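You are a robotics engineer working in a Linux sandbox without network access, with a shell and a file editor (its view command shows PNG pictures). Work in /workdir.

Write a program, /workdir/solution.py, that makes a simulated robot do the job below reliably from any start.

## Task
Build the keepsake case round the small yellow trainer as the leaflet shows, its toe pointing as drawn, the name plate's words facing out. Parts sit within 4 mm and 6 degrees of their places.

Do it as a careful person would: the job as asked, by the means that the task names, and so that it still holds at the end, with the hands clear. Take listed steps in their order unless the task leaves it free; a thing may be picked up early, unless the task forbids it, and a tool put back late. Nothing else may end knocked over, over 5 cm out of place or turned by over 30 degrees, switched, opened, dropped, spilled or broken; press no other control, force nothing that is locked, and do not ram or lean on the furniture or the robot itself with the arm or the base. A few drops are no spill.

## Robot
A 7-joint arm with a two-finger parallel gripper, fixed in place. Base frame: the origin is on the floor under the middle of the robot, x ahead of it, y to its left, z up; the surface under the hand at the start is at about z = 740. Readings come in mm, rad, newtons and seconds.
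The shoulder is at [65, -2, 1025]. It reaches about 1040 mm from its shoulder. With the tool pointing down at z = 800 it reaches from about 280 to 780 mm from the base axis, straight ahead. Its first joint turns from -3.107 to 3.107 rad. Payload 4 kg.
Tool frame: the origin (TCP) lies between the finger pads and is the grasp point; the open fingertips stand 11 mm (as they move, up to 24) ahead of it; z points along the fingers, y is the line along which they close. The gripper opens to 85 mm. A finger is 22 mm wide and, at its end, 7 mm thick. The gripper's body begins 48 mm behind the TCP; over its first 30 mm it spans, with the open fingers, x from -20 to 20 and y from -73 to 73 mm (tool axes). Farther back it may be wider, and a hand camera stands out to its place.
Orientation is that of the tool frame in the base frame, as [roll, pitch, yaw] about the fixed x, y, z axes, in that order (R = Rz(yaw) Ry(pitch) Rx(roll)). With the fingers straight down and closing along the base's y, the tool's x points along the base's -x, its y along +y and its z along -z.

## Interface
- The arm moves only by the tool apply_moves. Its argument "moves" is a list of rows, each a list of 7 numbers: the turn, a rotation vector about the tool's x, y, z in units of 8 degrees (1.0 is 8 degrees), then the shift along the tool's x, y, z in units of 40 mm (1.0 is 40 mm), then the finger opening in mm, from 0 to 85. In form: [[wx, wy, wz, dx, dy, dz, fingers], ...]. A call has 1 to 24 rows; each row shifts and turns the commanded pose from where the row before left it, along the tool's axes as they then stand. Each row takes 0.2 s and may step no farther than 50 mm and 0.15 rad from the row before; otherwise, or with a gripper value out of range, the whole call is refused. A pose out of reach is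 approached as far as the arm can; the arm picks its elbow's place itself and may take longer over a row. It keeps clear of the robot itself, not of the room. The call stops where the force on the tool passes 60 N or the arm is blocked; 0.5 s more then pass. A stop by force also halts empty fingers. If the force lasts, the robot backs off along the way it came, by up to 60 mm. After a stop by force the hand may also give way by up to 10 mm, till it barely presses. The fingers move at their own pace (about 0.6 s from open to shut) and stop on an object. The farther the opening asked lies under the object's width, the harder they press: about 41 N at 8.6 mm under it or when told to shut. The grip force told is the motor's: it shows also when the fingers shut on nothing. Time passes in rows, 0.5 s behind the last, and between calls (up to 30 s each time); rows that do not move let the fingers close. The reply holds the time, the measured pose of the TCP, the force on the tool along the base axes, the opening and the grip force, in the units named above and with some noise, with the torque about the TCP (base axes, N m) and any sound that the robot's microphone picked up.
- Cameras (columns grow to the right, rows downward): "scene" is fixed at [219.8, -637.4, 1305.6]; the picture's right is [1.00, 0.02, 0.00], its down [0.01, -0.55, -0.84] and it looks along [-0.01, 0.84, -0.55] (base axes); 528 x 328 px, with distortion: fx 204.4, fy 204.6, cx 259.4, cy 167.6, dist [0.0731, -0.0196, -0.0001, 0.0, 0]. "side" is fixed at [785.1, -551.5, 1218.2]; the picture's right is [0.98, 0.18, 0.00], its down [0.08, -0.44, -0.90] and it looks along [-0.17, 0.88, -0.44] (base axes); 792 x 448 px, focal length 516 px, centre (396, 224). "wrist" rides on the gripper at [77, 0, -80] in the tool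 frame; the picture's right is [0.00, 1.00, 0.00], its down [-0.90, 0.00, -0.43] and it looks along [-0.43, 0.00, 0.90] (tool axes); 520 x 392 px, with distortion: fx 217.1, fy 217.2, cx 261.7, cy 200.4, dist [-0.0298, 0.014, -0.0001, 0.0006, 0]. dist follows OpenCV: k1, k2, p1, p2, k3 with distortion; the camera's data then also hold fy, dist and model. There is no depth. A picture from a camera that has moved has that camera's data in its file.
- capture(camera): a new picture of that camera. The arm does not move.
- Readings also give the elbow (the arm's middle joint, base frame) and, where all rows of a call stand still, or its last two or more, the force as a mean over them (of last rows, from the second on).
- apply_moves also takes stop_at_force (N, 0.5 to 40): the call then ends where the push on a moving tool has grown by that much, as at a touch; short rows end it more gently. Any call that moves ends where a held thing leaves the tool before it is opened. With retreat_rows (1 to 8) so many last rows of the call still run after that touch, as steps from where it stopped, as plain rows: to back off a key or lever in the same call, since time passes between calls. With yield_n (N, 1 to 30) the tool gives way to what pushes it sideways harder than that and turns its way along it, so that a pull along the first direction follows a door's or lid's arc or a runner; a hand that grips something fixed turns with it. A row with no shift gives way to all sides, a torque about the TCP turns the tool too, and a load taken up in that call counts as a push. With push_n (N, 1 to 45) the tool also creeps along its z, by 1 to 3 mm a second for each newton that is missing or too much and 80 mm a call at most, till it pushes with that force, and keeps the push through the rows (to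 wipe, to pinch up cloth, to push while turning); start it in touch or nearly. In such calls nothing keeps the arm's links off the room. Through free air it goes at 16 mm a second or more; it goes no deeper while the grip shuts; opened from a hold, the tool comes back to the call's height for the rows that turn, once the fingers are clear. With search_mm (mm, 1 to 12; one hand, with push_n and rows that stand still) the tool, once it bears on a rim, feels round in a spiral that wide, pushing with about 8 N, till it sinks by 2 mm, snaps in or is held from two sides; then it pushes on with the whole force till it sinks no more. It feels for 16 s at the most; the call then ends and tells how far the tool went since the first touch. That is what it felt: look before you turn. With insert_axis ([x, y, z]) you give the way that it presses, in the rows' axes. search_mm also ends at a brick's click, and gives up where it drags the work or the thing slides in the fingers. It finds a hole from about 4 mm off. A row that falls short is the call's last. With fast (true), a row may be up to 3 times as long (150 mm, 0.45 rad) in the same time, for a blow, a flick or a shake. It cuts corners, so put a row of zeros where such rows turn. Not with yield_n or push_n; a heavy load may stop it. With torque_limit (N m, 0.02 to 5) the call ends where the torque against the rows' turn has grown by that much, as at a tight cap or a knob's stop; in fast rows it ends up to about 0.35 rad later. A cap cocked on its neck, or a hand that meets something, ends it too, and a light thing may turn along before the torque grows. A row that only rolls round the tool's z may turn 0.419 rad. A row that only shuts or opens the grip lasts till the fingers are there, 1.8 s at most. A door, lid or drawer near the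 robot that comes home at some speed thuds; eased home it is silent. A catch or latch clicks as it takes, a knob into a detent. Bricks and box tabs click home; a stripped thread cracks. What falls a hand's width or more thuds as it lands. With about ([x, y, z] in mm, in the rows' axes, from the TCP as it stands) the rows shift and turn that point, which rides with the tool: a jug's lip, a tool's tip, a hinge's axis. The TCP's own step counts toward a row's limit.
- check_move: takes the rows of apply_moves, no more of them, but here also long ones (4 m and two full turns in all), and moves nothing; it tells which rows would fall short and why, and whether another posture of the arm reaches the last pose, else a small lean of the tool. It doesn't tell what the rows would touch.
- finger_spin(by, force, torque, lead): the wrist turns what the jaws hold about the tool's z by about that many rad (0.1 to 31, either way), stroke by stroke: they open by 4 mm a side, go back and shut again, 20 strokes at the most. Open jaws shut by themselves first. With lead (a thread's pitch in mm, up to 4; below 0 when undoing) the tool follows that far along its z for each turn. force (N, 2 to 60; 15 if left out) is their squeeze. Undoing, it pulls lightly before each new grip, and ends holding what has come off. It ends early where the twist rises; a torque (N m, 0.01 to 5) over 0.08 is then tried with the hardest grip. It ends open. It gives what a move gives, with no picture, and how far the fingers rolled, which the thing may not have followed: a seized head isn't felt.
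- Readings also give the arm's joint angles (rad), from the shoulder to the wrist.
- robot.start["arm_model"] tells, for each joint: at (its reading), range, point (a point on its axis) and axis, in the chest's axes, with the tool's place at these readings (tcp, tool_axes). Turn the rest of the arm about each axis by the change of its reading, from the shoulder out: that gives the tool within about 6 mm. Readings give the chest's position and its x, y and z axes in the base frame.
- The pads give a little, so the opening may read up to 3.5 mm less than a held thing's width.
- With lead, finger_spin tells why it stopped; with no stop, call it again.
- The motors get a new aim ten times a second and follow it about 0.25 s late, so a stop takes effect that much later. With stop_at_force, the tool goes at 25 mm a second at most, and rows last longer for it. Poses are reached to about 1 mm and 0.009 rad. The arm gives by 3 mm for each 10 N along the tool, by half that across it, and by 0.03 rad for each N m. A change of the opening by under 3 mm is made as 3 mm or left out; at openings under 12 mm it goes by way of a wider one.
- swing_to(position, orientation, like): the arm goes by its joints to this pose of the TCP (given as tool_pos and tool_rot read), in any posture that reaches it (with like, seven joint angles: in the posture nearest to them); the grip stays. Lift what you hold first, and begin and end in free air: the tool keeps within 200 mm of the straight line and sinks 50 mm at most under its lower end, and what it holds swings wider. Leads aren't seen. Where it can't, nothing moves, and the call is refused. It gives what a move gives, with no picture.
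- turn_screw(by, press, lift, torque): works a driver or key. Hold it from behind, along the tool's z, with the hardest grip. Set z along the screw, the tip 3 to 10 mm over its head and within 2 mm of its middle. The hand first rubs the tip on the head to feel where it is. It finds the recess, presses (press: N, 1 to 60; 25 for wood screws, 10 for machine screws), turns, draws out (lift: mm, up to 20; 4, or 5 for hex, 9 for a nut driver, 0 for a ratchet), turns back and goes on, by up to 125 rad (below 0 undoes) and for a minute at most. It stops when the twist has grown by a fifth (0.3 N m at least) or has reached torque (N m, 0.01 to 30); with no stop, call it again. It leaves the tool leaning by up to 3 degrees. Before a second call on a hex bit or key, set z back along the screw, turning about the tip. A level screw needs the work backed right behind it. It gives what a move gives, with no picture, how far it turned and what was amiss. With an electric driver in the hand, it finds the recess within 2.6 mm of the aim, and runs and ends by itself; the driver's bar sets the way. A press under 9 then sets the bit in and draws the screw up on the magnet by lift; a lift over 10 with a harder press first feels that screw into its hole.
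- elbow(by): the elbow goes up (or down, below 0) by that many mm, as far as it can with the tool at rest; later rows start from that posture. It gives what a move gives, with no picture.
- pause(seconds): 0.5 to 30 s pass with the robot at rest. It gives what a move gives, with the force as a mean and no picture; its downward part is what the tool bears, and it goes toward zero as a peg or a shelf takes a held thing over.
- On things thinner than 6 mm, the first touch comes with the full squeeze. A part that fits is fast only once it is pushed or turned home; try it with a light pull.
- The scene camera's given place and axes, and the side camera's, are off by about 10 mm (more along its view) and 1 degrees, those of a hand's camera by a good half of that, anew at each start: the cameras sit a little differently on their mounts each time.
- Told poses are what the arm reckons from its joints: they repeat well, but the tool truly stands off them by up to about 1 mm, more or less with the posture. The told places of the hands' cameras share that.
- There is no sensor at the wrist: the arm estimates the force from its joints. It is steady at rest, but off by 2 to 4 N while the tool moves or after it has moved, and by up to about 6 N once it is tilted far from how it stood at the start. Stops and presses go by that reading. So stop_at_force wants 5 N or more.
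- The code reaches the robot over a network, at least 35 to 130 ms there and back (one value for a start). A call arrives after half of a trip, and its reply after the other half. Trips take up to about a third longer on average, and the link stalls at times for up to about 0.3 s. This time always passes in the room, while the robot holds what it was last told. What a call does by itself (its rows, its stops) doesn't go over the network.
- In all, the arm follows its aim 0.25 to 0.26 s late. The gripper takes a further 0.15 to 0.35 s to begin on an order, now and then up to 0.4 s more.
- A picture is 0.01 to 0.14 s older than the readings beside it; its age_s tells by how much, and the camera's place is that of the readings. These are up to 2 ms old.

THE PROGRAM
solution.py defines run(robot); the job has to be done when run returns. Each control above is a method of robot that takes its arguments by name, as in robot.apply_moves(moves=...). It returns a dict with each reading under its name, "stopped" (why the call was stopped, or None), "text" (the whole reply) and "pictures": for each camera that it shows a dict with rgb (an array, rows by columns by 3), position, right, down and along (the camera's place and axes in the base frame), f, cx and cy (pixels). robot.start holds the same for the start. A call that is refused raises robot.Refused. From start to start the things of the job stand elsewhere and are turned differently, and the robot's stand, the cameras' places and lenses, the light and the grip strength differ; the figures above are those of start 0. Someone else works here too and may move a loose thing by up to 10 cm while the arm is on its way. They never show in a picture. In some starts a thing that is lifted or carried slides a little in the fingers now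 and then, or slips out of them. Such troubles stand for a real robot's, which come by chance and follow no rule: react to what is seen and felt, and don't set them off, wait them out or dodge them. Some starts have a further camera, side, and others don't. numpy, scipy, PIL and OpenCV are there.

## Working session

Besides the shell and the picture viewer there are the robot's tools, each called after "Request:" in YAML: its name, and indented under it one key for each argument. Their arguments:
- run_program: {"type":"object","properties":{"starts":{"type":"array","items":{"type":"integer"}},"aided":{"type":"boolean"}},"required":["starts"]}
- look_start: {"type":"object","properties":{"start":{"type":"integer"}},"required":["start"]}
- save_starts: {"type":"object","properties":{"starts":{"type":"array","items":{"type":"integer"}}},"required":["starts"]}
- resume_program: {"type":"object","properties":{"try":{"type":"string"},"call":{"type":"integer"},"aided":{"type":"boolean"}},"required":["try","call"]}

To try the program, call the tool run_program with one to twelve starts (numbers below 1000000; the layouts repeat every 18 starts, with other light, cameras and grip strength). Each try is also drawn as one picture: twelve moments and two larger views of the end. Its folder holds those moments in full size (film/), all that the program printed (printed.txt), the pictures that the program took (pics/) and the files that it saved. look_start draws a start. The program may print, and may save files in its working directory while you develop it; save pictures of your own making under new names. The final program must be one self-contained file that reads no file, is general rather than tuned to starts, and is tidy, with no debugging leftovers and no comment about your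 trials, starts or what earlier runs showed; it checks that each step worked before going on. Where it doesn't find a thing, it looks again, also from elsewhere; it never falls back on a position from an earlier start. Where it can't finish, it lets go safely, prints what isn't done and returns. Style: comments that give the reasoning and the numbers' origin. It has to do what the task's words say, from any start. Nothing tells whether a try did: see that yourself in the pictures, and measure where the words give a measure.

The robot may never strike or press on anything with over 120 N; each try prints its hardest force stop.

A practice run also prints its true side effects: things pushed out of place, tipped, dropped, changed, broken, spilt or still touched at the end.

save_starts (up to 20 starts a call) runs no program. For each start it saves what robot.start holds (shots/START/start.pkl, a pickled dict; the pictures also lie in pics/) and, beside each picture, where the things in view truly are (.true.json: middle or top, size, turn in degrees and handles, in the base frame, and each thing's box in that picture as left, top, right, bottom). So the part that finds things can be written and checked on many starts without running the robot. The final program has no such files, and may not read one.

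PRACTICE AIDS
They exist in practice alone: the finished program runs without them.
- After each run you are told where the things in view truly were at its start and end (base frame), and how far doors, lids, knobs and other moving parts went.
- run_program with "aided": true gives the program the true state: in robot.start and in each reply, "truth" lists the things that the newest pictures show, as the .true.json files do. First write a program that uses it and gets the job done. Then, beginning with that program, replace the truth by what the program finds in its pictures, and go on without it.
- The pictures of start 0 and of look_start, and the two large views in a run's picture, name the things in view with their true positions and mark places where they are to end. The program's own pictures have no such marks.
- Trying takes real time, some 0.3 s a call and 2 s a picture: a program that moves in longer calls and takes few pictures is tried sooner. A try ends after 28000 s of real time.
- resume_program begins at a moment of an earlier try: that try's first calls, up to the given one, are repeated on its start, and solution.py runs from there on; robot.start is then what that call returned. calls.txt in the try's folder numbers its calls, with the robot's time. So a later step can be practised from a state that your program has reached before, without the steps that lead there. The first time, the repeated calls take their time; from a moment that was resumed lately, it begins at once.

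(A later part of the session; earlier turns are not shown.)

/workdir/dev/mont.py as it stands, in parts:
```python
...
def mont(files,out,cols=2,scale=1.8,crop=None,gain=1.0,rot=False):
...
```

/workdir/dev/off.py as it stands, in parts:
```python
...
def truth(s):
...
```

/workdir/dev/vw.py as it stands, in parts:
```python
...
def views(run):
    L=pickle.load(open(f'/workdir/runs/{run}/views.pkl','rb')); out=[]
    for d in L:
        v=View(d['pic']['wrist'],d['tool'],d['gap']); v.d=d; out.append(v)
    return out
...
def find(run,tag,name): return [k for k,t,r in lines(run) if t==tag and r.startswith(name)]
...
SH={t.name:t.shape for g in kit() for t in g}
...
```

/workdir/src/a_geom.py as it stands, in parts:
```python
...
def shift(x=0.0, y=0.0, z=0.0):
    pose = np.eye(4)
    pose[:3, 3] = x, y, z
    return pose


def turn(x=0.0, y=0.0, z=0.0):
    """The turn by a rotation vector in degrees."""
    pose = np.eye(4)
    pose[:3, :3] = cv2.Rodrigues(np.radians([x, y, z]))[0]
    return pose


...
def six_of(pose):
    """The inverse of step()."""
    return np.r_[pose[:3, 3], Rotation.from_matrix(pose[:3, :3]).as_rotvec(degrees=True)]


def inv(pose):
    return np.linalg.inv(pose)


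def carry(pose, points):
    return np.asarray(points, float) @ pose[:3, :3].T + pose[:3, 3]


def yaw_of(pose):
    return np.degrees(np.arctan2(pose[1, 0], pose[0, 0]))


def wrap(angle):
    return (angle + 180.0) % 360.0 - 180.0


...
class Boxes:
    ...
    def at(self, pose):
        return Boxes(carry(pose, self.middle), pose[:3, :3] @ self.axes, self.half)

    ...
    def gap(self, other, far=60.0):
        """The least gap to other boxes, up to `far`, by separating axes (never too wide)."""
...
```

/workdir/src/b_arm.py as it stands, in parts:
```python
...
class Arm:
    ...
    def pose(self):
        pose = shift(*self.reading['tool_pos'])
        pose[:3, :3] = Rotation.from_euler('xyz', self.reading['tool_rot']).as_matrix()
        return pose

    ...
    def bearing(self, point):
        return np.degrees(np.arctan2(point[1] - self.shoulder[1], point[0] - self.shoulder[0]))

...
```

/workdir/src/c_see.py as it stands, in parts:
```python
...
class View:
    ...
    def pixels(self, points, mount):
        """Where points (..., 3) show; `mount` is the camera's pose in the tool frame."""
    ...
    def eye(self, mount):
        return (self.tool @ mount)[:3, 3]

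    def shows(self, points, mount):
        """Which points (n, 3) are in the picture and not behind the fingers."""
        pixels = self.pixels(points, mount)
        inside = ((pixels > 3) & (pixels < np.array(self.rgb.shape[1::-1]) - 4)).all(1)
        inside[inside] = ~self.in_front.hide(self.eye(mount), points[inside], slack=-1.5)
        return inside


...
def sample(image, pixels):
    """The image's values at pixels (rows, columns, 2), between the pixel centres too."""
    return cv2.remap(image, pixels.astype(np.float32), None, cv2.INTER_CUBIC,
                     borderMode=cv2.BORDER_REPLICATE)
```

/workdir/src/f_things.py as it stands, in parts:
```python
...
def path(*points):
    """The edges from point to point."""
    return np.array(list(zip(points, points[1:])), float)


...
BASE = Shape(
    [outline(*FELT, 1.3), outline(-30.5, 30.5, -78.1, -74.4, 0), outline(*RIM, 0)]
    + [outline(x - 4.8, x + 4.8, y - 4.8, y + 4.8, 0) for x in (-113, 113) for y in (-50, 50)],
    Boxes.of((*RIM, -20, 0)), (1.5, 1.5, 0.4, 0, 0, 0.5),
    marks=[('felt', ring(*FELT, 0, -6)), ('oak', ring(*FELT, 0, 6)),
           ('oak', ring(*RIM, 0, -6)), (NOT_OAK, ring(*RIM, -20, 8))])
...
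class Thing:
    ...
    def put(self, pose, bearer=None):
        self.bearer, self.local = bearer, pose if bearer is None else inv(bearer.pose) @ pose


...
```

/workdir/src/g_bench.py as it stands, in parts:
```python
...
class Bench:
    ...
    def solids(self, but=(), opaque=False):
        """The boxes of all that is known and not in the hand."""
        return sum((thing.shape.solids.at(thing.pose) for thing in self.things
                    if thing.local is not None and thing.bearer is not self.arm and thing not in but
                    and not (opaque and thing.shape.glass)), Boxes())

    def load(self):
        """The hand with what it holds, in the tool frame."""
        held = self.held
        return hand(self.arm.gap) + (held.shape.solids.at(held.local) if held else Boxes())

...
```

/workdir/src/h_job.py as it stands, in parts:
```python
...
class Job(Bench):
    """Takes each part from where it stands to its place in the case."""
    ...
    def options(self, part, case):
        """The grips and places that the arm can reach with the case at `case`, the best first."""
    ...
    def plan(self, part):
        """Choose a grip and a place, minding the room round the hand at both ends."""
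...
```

View /tmp/a.png

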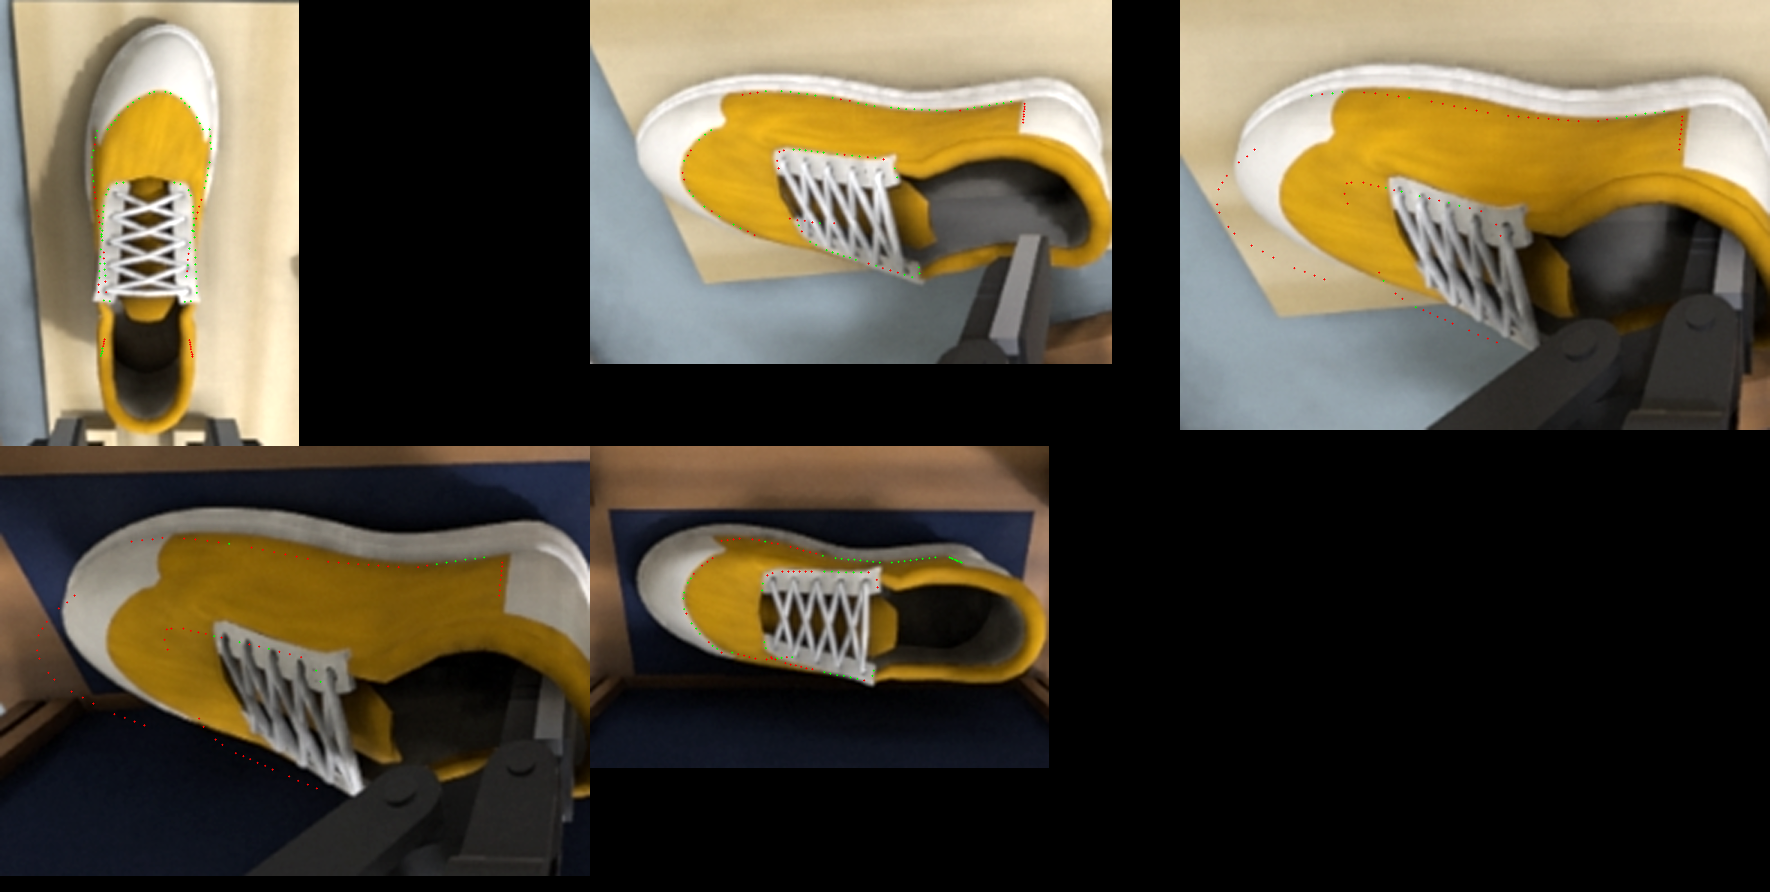

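```bash
cd /workdir && for s in 0 4 7 8; do echo == $s; grep -E "handy|plan:|Not fin|no grip" runs/013_start$s/printed.txt | cut -c1-150; done; cat dev/plan.py; python3 - <<'EOF'
exec(open('/workdir/dev/vw.py').read())
for s in (0,2,3,4,5,6,7,8,9,10,11,12):
    V=views(f'013_start{s}'); k=find(f'013_start{s}','located','back wall')[0]; T=V[k].d['things']
    b=T['base']; br=np.degrees(np.arctan2(b[1,3]+2,b[0,3]-65))
    print(s,'r %.0f rel yaw %.0f'%(np.hypot(b[0,3]-65,b[1,3]+2),wrap(yaw_of(b)-br)),{n:round(float(BASE.solids.at(b).gap(SH[n].solids.at(T[n]),200))) for n in ('rack','board','leaflet','lid')})
EOF
```

```text
== 0
  75.0 v8 plan: back wall 4.3 [ -0.    -0.   -12.03   0.   180.     0.  ]
 118.7 v11 handy: [-0.  0.  0.  0.  0. -4.]
 136.7 v13 plan: left post 2.3 [   2.16   -0.     -9.77   -0.   -170.     -0.  ]
 193.8 v18 plan: right post 1.0 [ -0.     0.    -9.58 127.28 127.28   0.  ]
 242.1 v23 plan: trainer 2.7 [ -74.95    2.24   67.62  119.41 -118.14    3.13]
left pane: no grip on the left pane is both within reach and clear
left pane: no grip on the left pane is both within reach and clear
left pane: no grip on the left pane is both within reach and clear
left pane: no grip on the left pane is both within reach and clear
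Not finished: no grip on the left pane is both within reach and clear.
== 4
  76.8 v8 plan: back wall 0.9 [  0.     0.   -12.03 180.     0.     0.  ]
 114.0 v11 handy: [-14.92   1.52   0.     0.     0.    12.  ]
 136.6 v13 plan: left post 1.1 [  0.     0.    -9.58 180.     0.     0.  ]
 194.7 v18 plan: right post 7.1 [   0.      2.16   -9.77  122.05 -122.05   10.68]
 261.8 v23 plan: trainer 2.7 [ -74.95    2.24   67.62  119.41 -118.14    3.13]
 316.1 v28 plan: left pane 1.2 [  0.     0.   -12.02 180.     0.     0.  ]
right pane: no grip on the right pane is both within reach and clear
right pane: no grip on the right pane is both within reach and clear
right pane: no grip on the right pane is both within reach and clear
right pane: no grip on the right pane is both within reach and clear
Not finished: no grip on the right pane is both within reach and clear.
== 7
  73.7 v8 plan: back wall 4.4 [  0.     0.   -12.03 180.     0.     0.  ]
 114.8 v11 handy: [ 9.68 -2.5   0.    0.    0.    4.  ]
 133.6 v13 plan: left post 2.3 [   2.16   -0.     -9.77   -0.   -170.     -0.  ]
 192.2 v18 plan: right post 1.0 [ -0.     0.    -9.58 127.28 127.28   0.  ]
 241.9 v23 plan: trainer 2.7 [ -74.93   -0.     67.82  123.66 -123.66   -7.56]
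 261.4 v25 plan: trainer 2.7 [ -74.93   -0.     67.82  123.66 -123.66   -7.56]
 280.8 v27 plan: trainer 2.7 [ -74.93   -0.     67.82  123.66 -123.66   -7.56]
left pane: no grip on the left pane is both within reach and clear
left pane: no grip on the left pane is both within reach and clear
Not finished: the left pane is not where the kit keeps it.
== 8
  70.8 v8 plan: back wall 0.9 [  0.     0.   -12.03 180.     0.     0.  ]
 107.3 v11 handy: [-11.1   10.09   0.     0.     0.     4.  ]
 125.9 v13 plan: left post 1.2 [  0.     0.    -9.58 180.     0.     0.  ]
right post: no grip on the right post is both within reach and clear
right post: no grip on the right post is both within reach and clear
right post: no grip on the right post is both within reach and clear
right post: no grip on the right post is both within reach and clear
Not finished: no grip on the right post is both within reach and clear.
exec(open('/workdir/dev/off.py').read())
def note(*a): pass
class Fake:
    def __init__(s,k): s.start=pickle.load(open(f'/workdir/shots/{k}/start.pkl','rb'))
def setup(k):
    T=truth(k); j=Job(Fake(k)); j.base.put(T['base']); j.rack.put(T['rack']); j.board.put(T['board'])
    if 'leaflet' in T:
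        L=T['leaflet']; L=L if abs(wrap(yaw_of(L)+45))<90 else L@turn(z=180); j.leaflet.put(L@shift(y=-96))
    for p in j.parts:
        if p.holder: p.put(p.holder.pose@p.home,p.holder)
    j.parts[3].put(T['shoe']); j.parts[8].put(T['lid']); return j
if __name__=='__main__':
  for k in range(18):
    j=setup(k); t=time.time(); out=[]
    for p in j.parts:
        try:
            j.plan(p); cost=j.options(p,j.base.pose)[0][0]; g=p.grip
            lean=np.degrees(np.arcsin(-g.pose[2,0])); out.append('%s c%.1f l%d'%(p.name[:7],[o[0] for o in j.options(p,j.base.pose) if o[1] is g][0],round(lean)))
        except Trouble as e: out.append(p.name+' FAIL'); p.place=p.places[0]
        p.put(j.base.pose@p.place,j.base)
        if p.shape is WALL:
            c=j.handy_case(); d=six_of(inv(j.base.pose)@c); out.append('MOVE %.0f mm %.0f deg'%(np.linalg.norm(d[:2]),d[5])); j.base.put(c)
    print(k,'%.1fs'%(time.time()-t),' | '.join(out))
0 r 577 rel yaw 178 {'rack': 64, 'board': 108, 'leaflet': 55, 'lid': 200}
2 r 620 rel yaw 22 {'rack': 29, 'board': 77, 'leaflet': 22, 'lid': 200}
3 r 642 rel yaw -164 {'rack': 37, 'board': 104, 'leaflet': 50, 'lid': 200}
4 r 633 rel yaw 5 {'rack': 54, 'board': 50, 'leaflet': 89, 'lid': 200}
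5 r 526 rel yaw 107 {'rack': 38, 'board': 33, 'leaflet': 173, 'lid': 192}
6 r 559 rel yaw 26 {'rack': 89, 'board': 51, 'leaflet': 49, 'lid': 200}
7 r 630 rel yaw -166 {'rack': 85, 'board': 82, 'leaflet': 65, 'lid': 200}
8 r 605 rel yaw 42 {'rack': 60, 'board': 64, 'leaflet': 38, 'lid': 200}
9 r 462 rel yaw -167 {'rack': 31, 'board': 126, 'leaflet': 43, 'lid': 200}
10 r 542 rel yaw 175 {'rack': 71, 'board': 24, 'leaflet': 58, 'lid': 155}
11 r 376 rel yaw 0 {'rack': 57, 'board': 130, 'leaflet': 136, 'lid': 200}
12 r 528 rel yaw 12 {'rack': 113, 'board': 69, 'leaflet': 97, 'lid': 200}
```

```bash
cd /workdir && cat > dev/plan.py <<'EOF'
exec(open('/workdir/dev/vw.py').read())
def note(*a): pass
class Fake:
    def __init__(s,k): s.start=pickle.load(open(f'/workdir/shots/{k}/start.pkl','rb'))
def setup(k):
    T=truth(k); j=Job(Fake(k)); j.base.put(T['base']); j.rack.put(T['rack']); j.board.put(T['board'])
    if os.path.exists(f'/workdir/runs/013_start{k}'):
        run=f'013_start{k}'; j.leaflet.put(views(run)[find(run,'located','back wall')[0]].d['things']['leaflet'])
    elif 'leaflet' in T:
        L=T['leaflet']; L=L if abs(wrap(yaw_of(L)+45))<90 else L@turn(z=180); j.leaflet.put(L@shift(y=-96))
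    for p in j.parts:
        if p.holder: p.put(p.holder.pose@p.home,p.holder)
    j.parts[3].put(T['shoe']); j.parts[8].put(T['lid']); return j
EOF
cat > dev/t.py <<'EOF'
exec(open('/workdir/dev/plan.py').read())
last={}
def note(tag,*a): last['c']=a[1]
for k in (0,8,4,3):
    j=setup(k); case=j.base.pose; out=turn(z=j.arm.bearing(case[:3,3]))[:3,:3]; saved=[(p.pose,p.bearer) for p in j.parts]
    print('start',k)
    for ahead in (0,-15,-30,-45):
        row=[]
        for yaw in (-24,-12,0,12,24):
            for p,s in zip(j.parts,saved): p.put(*s)
            j.base.put(shift(*out@(ahead,0,0))@case@turn(z=yaw)); cs=[]
            for p in j.parts:
                try: j.plan(p); c=last['c']
                except Trouble: c=99 if j.options(p,j.base.pose) else 999; p.place=p.places[0]
                cs.append((c,p.name)); p.put(j.base.pose@p.place,j.base)
            row.append('%5.1f %-10s'%max(cs[1:]))
        print(ahead,' | '.join(row))
EOF
time python3 dev/t.py
```

```text
start 0
0   3.4 left pane  |   5.3 left pane  | 999.0 left pane  |   5.6 left pane  |   3.6 left pane 
-15   3.1 name plate |   3.5 left pane  |   4.0 left pane  |   3.8 left pane  |   2.9 name plate
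-30   3.1 name plate |   3.0 name plate |   3.0 name plate |   2.9 name plate |   2.9 name plate
-45   3.1 name plate |   3.0 name plate |   3.0 name plate |   2.9 name plate |   2.9 name plate
start 8
0 999.0 right post | 999.0 right post | 999.0 right post | 999.0 right post |   5.8 right post
-15 999.0 right post | 999.0 right post | 999.0 right post |   6.1 right post |   5.4 trainer   
-30   5.6 trainer    |   5.5 trainer    |   5.5 trainer    |   5.5 lid        |   5.4 trainer   
-45   5.6 trainer    |   5.5 trainer    |   5.5 trainer    |   5.5 lid        |   5.4 trainer   
start 4
0 999.0 right pane | 999.0 right pane | 999.0 right pane | 999.0 right pane | 999.0 right post
-15  10.8 right pane | 999.0 right pane | 999.0 right pane |  10.9 right pane |   8.6 right pane
-30   8.2 right pane | 999.0 right pane | 999.0 right pane |   8.2 right pane |   8.8 right pane
-45   5.9 right pane | 999.0 right pane | 999.0 right pane |   5.9 right pane |   5.8 right pane
start 3
0 999.0 left pane  | 999.0 left pane  | 999.0 left pane  |   9.2 left pane  |   6.2 trainer   
-15 999.0 left pane  | 999.0 left pane  | 999.0 left pane  |   7.5 left pane  |   4.4 trainer   
-30 999.0 left pane  | 999.0 left pane  |  10.9 left pane  |   5.8 left pane  |   4.0 lid       
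-45 999.0 left pane  | 999.0 left pane  |   8.1 left pane  |   4.2 left pane  |   4.0 lid       
real	0m19.448s
user	0m19.274s
sys	0m0.259s
```

```bash
cd /workdir && cat > dev/t.py <<'EOF'
exec(open('/workdir/dev/vw.py').read())
for k in range(18):
    T=truth(k)
    print(k,[six_of(inv(T['board'])@p)[[0,1,5]].round() for p in T['posts']],[six_of(inv(T['rack'])@p)[[0,1,5]].round() for p in T['shorts']+[T['long']]],six_of(inv(T['board'])@T['shoe'])[[0,1,5]].round(),six_of(inv(T['board'])@T['lid'])[[0,1,5]].round())
ims=[]
for run in ('012_start1','013_start5','013_start9','013_start11','013_start12'):
    V=views(run); M=V[-1].d['mount']
    for k in find(run,'located','name plate')[:1]+find(run,'placed','name plate')[:1]+find(run,'placed','lid')[:1]+find(run,'located','left post')[:1]:
        v=V[k]; p=v.d['things']['name plate']; side=np.sign(carry(inv(p),v.eye(M))[1])
        x,z=np.meshgrid(np.arange(-36,36,.25)*-side,np.arange(4,-34,-.25)); P=carry(p,np.stack([x,x*0+1.5*side,z],-1))
        im=np.clip(sample(v.image,v.pixels(P,M)),0,255).astype(np.uint8)[...,::-1].copy(); e=carry(inv(p),v.eye(M))
        cv2.putText(im,'%d %s'%(k,e.round()),(2,12),0,.45,(0,255,255),1); ims.append(im)
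mont(ims,'/tmp/a.png',4,1.2)
EOF
python3 dev/t.py
```

```text
0 [array([-105.,  -75.,   -0.]), array([-45., -75.,  -0.])] [array([-70., -68.,   0.]), array([ 70., -67.,   0.]), array([0., 3., 0.])] [-73.  55.  90.] [ 84. -63. -89.]
1 [array([-105.,  -75.,    0.]), array([-45., -75.,   0.])] [array([-71., -68.,   0.]), array([ 69., -69.,   0.]), array([-1.,  2.,  0.])] [-74.  55.  90.] [133.  45.  48.]
2 [array([-104.,  -75.,   -0.]), array([-44., -76.,  -0.])] [array([-71., -67.,  -0.]), array([ 69., -68.,  -0.]), array([-0.,  3., -0.])] [-73.  55.  90.] [136.  36. 128.]
3 [array([-105.,  -75.,   -0.]), array([-44., -75.,  -0.])] [array([-69., -69.,  -0.]), array([ 71., -68.,  -0.]), array([ 0.,  2., -0.])] [-73.  55.  90.] [ 118.    6. -120.]
4 [array([-105.,  -75.,    0.]), array([-46., -75.,   0.])] [array([-69., -68.,  -0.]), array([ 71., -68.,  -0.]), array([ 1.,  2., -0.])] [-75.  55.  90.] [ 111.  -60. -100.]
5 [array([-104.,  -75.,    0.]), array([-45., -75.,   0.])] [array([-71., -68.,  -0.]), array([ 69., -68.,  -0.]), array([-0.,  2., -0.])] [-73.  55.  90.] [136. -46. -58.]
6 [array([-105.,  -74.,    0.]), array([-45., -74.,   0.])] [array([-69., -69.,   0.]), array([ 71., -68.,   0.]), array([1., 1., 0.])] [-74.  55.  90.] [143. -32.  63.]
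7 [array([-105.,  -76.,   -0.]), array([-45., -75.,  -0.])] [array([-70., -68.,   0.]), array([ 70., -68.,   0.]), array([-0.,  2.,  0.])] [-74.  55.  90.] [64. -1. 90.]
8 [array([-105.,  -75.,   -0.]), array([-45., -75.,  -0.])] [array([-71., -67.,   0.]), array([ 69., -68.,   0.]), array([-0.,  2.,  0.])] [-74.  54.  90.] [129.  42. -16.]
9 [array([-105.,  -75.,    0.]), array([-46., -75.,   0.])] [array([-70., -67.,  -0.]), array([ 70., -68.,  -0.]), array([-0.,  3., -0.])] [-75.  55.  90.] [127.  15.   5.]
10 [array([-104.,  -75.,    0.]), array([-45., -75.,   0.])] [array([-69., -69.,   0.]), array([ 71., -68.,   0.]), array([1., 1., 0.])] [-73.  55.  90.] [139.  63.  28.]
11 [array([-105.,  -75.,   -0.]), array([-45., -75.,  -0.])] [array([-69., -68.,   0.]), array([ 71., -68.,   0.]), array([1., 2., 0.])] [-74.  55.  90.] [ 138.   38. -170.]
12 [array([-105.,  -75.,    0.]), array([-45., -75.,   0.])] [array([-70., -68.,   0.]), array([ 70., -68.,   0.]), array([0., 2., 0.])] [-73.  55.  90.] [138. -17.   4.]
13 [array([-105.,  -75.,   -0.]), array([-45., -75.,  -0.])] [array([-71., -68.,   0.]), array([ 69., -68.,   0.]), array([0., 2., 0.])] [-74.  55.  90.] [143.  56. -51.]
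14 [array([-106.,  -76.,   -0.]), array([-46., -75.,  -0.])] [array([-71., -68.,  -0.]), array([ 70., -68.,  -0.]), array([-1.,  2., -0.])] [-76.  56.  90.] [ 103.   31. -100.]
15 [array([-105.,  -76.,    0.]), array([-45., -75.,   0.])] [array([-69., -68.,  -0.]), array([ 71., -68.,  -0.]), array([-0.,  2., -0.])] [-74.  54.  90.] [112.   3. -75.]
16 [array([-105.,  -75.,    0.]), array([-45., -75.,   0.])] [array([-69., -68.,  -0.]), array([ 71., -67.,  -0.]), array([ 1.,  3., -0.])] [-74.  55.  90.] [ 139.   43. -164.]
17 [array([-105.,  -75.,    0.]), array([-45., -75.,   0.])] [array([-69., -68.,  -0.]), array([ 70., -68.,  -0.]), array([ 0.,  2., -0.])] [-75.  54.  90.] [126. -19.  96.]
```

View /tmp/a.png

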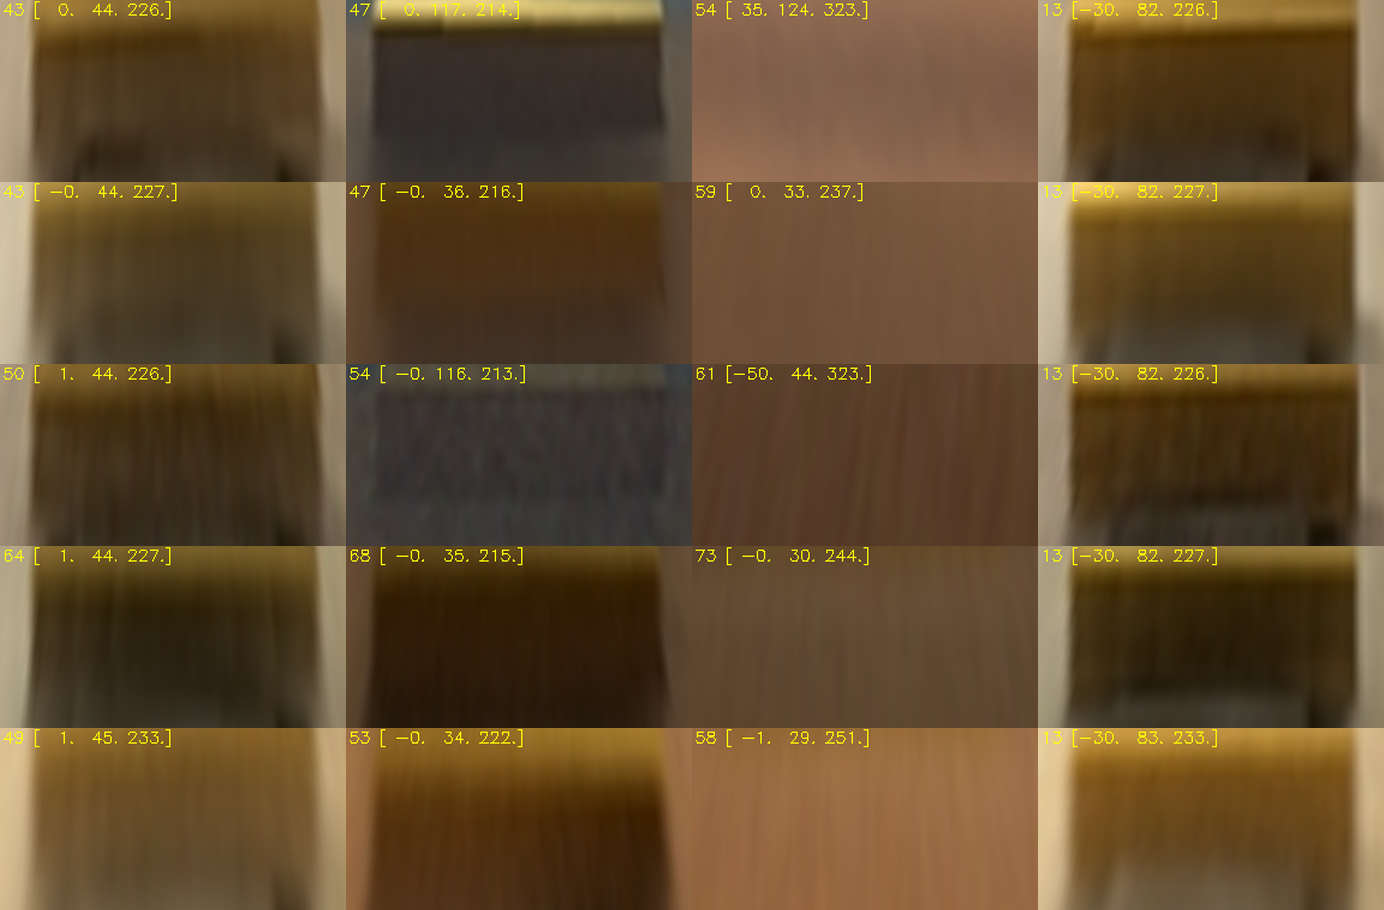

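```bash
cd /workdir && cat > dev/t.py <<'EOF'
exec(open('/workdir/dev/vw.py').read())
ims=[]
for run in ('012_start1','013_start5','013_start9','013_start11','013_start12','013_start0'):
    V=views(run); M=V[-1].d['mount']; p=V[9].d['things']['name plate']
    ks=[k for k in range(len(V)) if k<25 and V[k].shows(carry(p,[(0,0,-15)]),M)[0]]
    def area(k):
        q=V[k].pixels(carry(p,[(-30,0,0),(30,0,0),(0,0,-30)]),M); return np.linalg.det(q[1:]-q[0])
    ks.sort(key=area)
    for k in ks[:2]+ks[-2:]:
        v=V[k]; side=np.sign(carry(inv(p),v.eye(M))[1])
        x,z=np.meshgrid(np.arange(-36,36,.25)*-side,np.arange(4,-34,-.25)); P=carry(p,np.stack([x,x*0+1.5*side,z],-1))
        im=np.clip(sample(v.image,v.pixels(P,M)),0,255).astype(np.uint8)[...,::-1].copy(); e=carry(inv(p),v.eye(M))
        cv2.putText(im,'%d %s'%(k,e.round()),(2,12),0,.45,(0,255,255),1); ims.append(im)
mont(ims,'/tmp/a.png',4,1.0)
EOF
python3 dev/t.py
```

```text
(no output)
```

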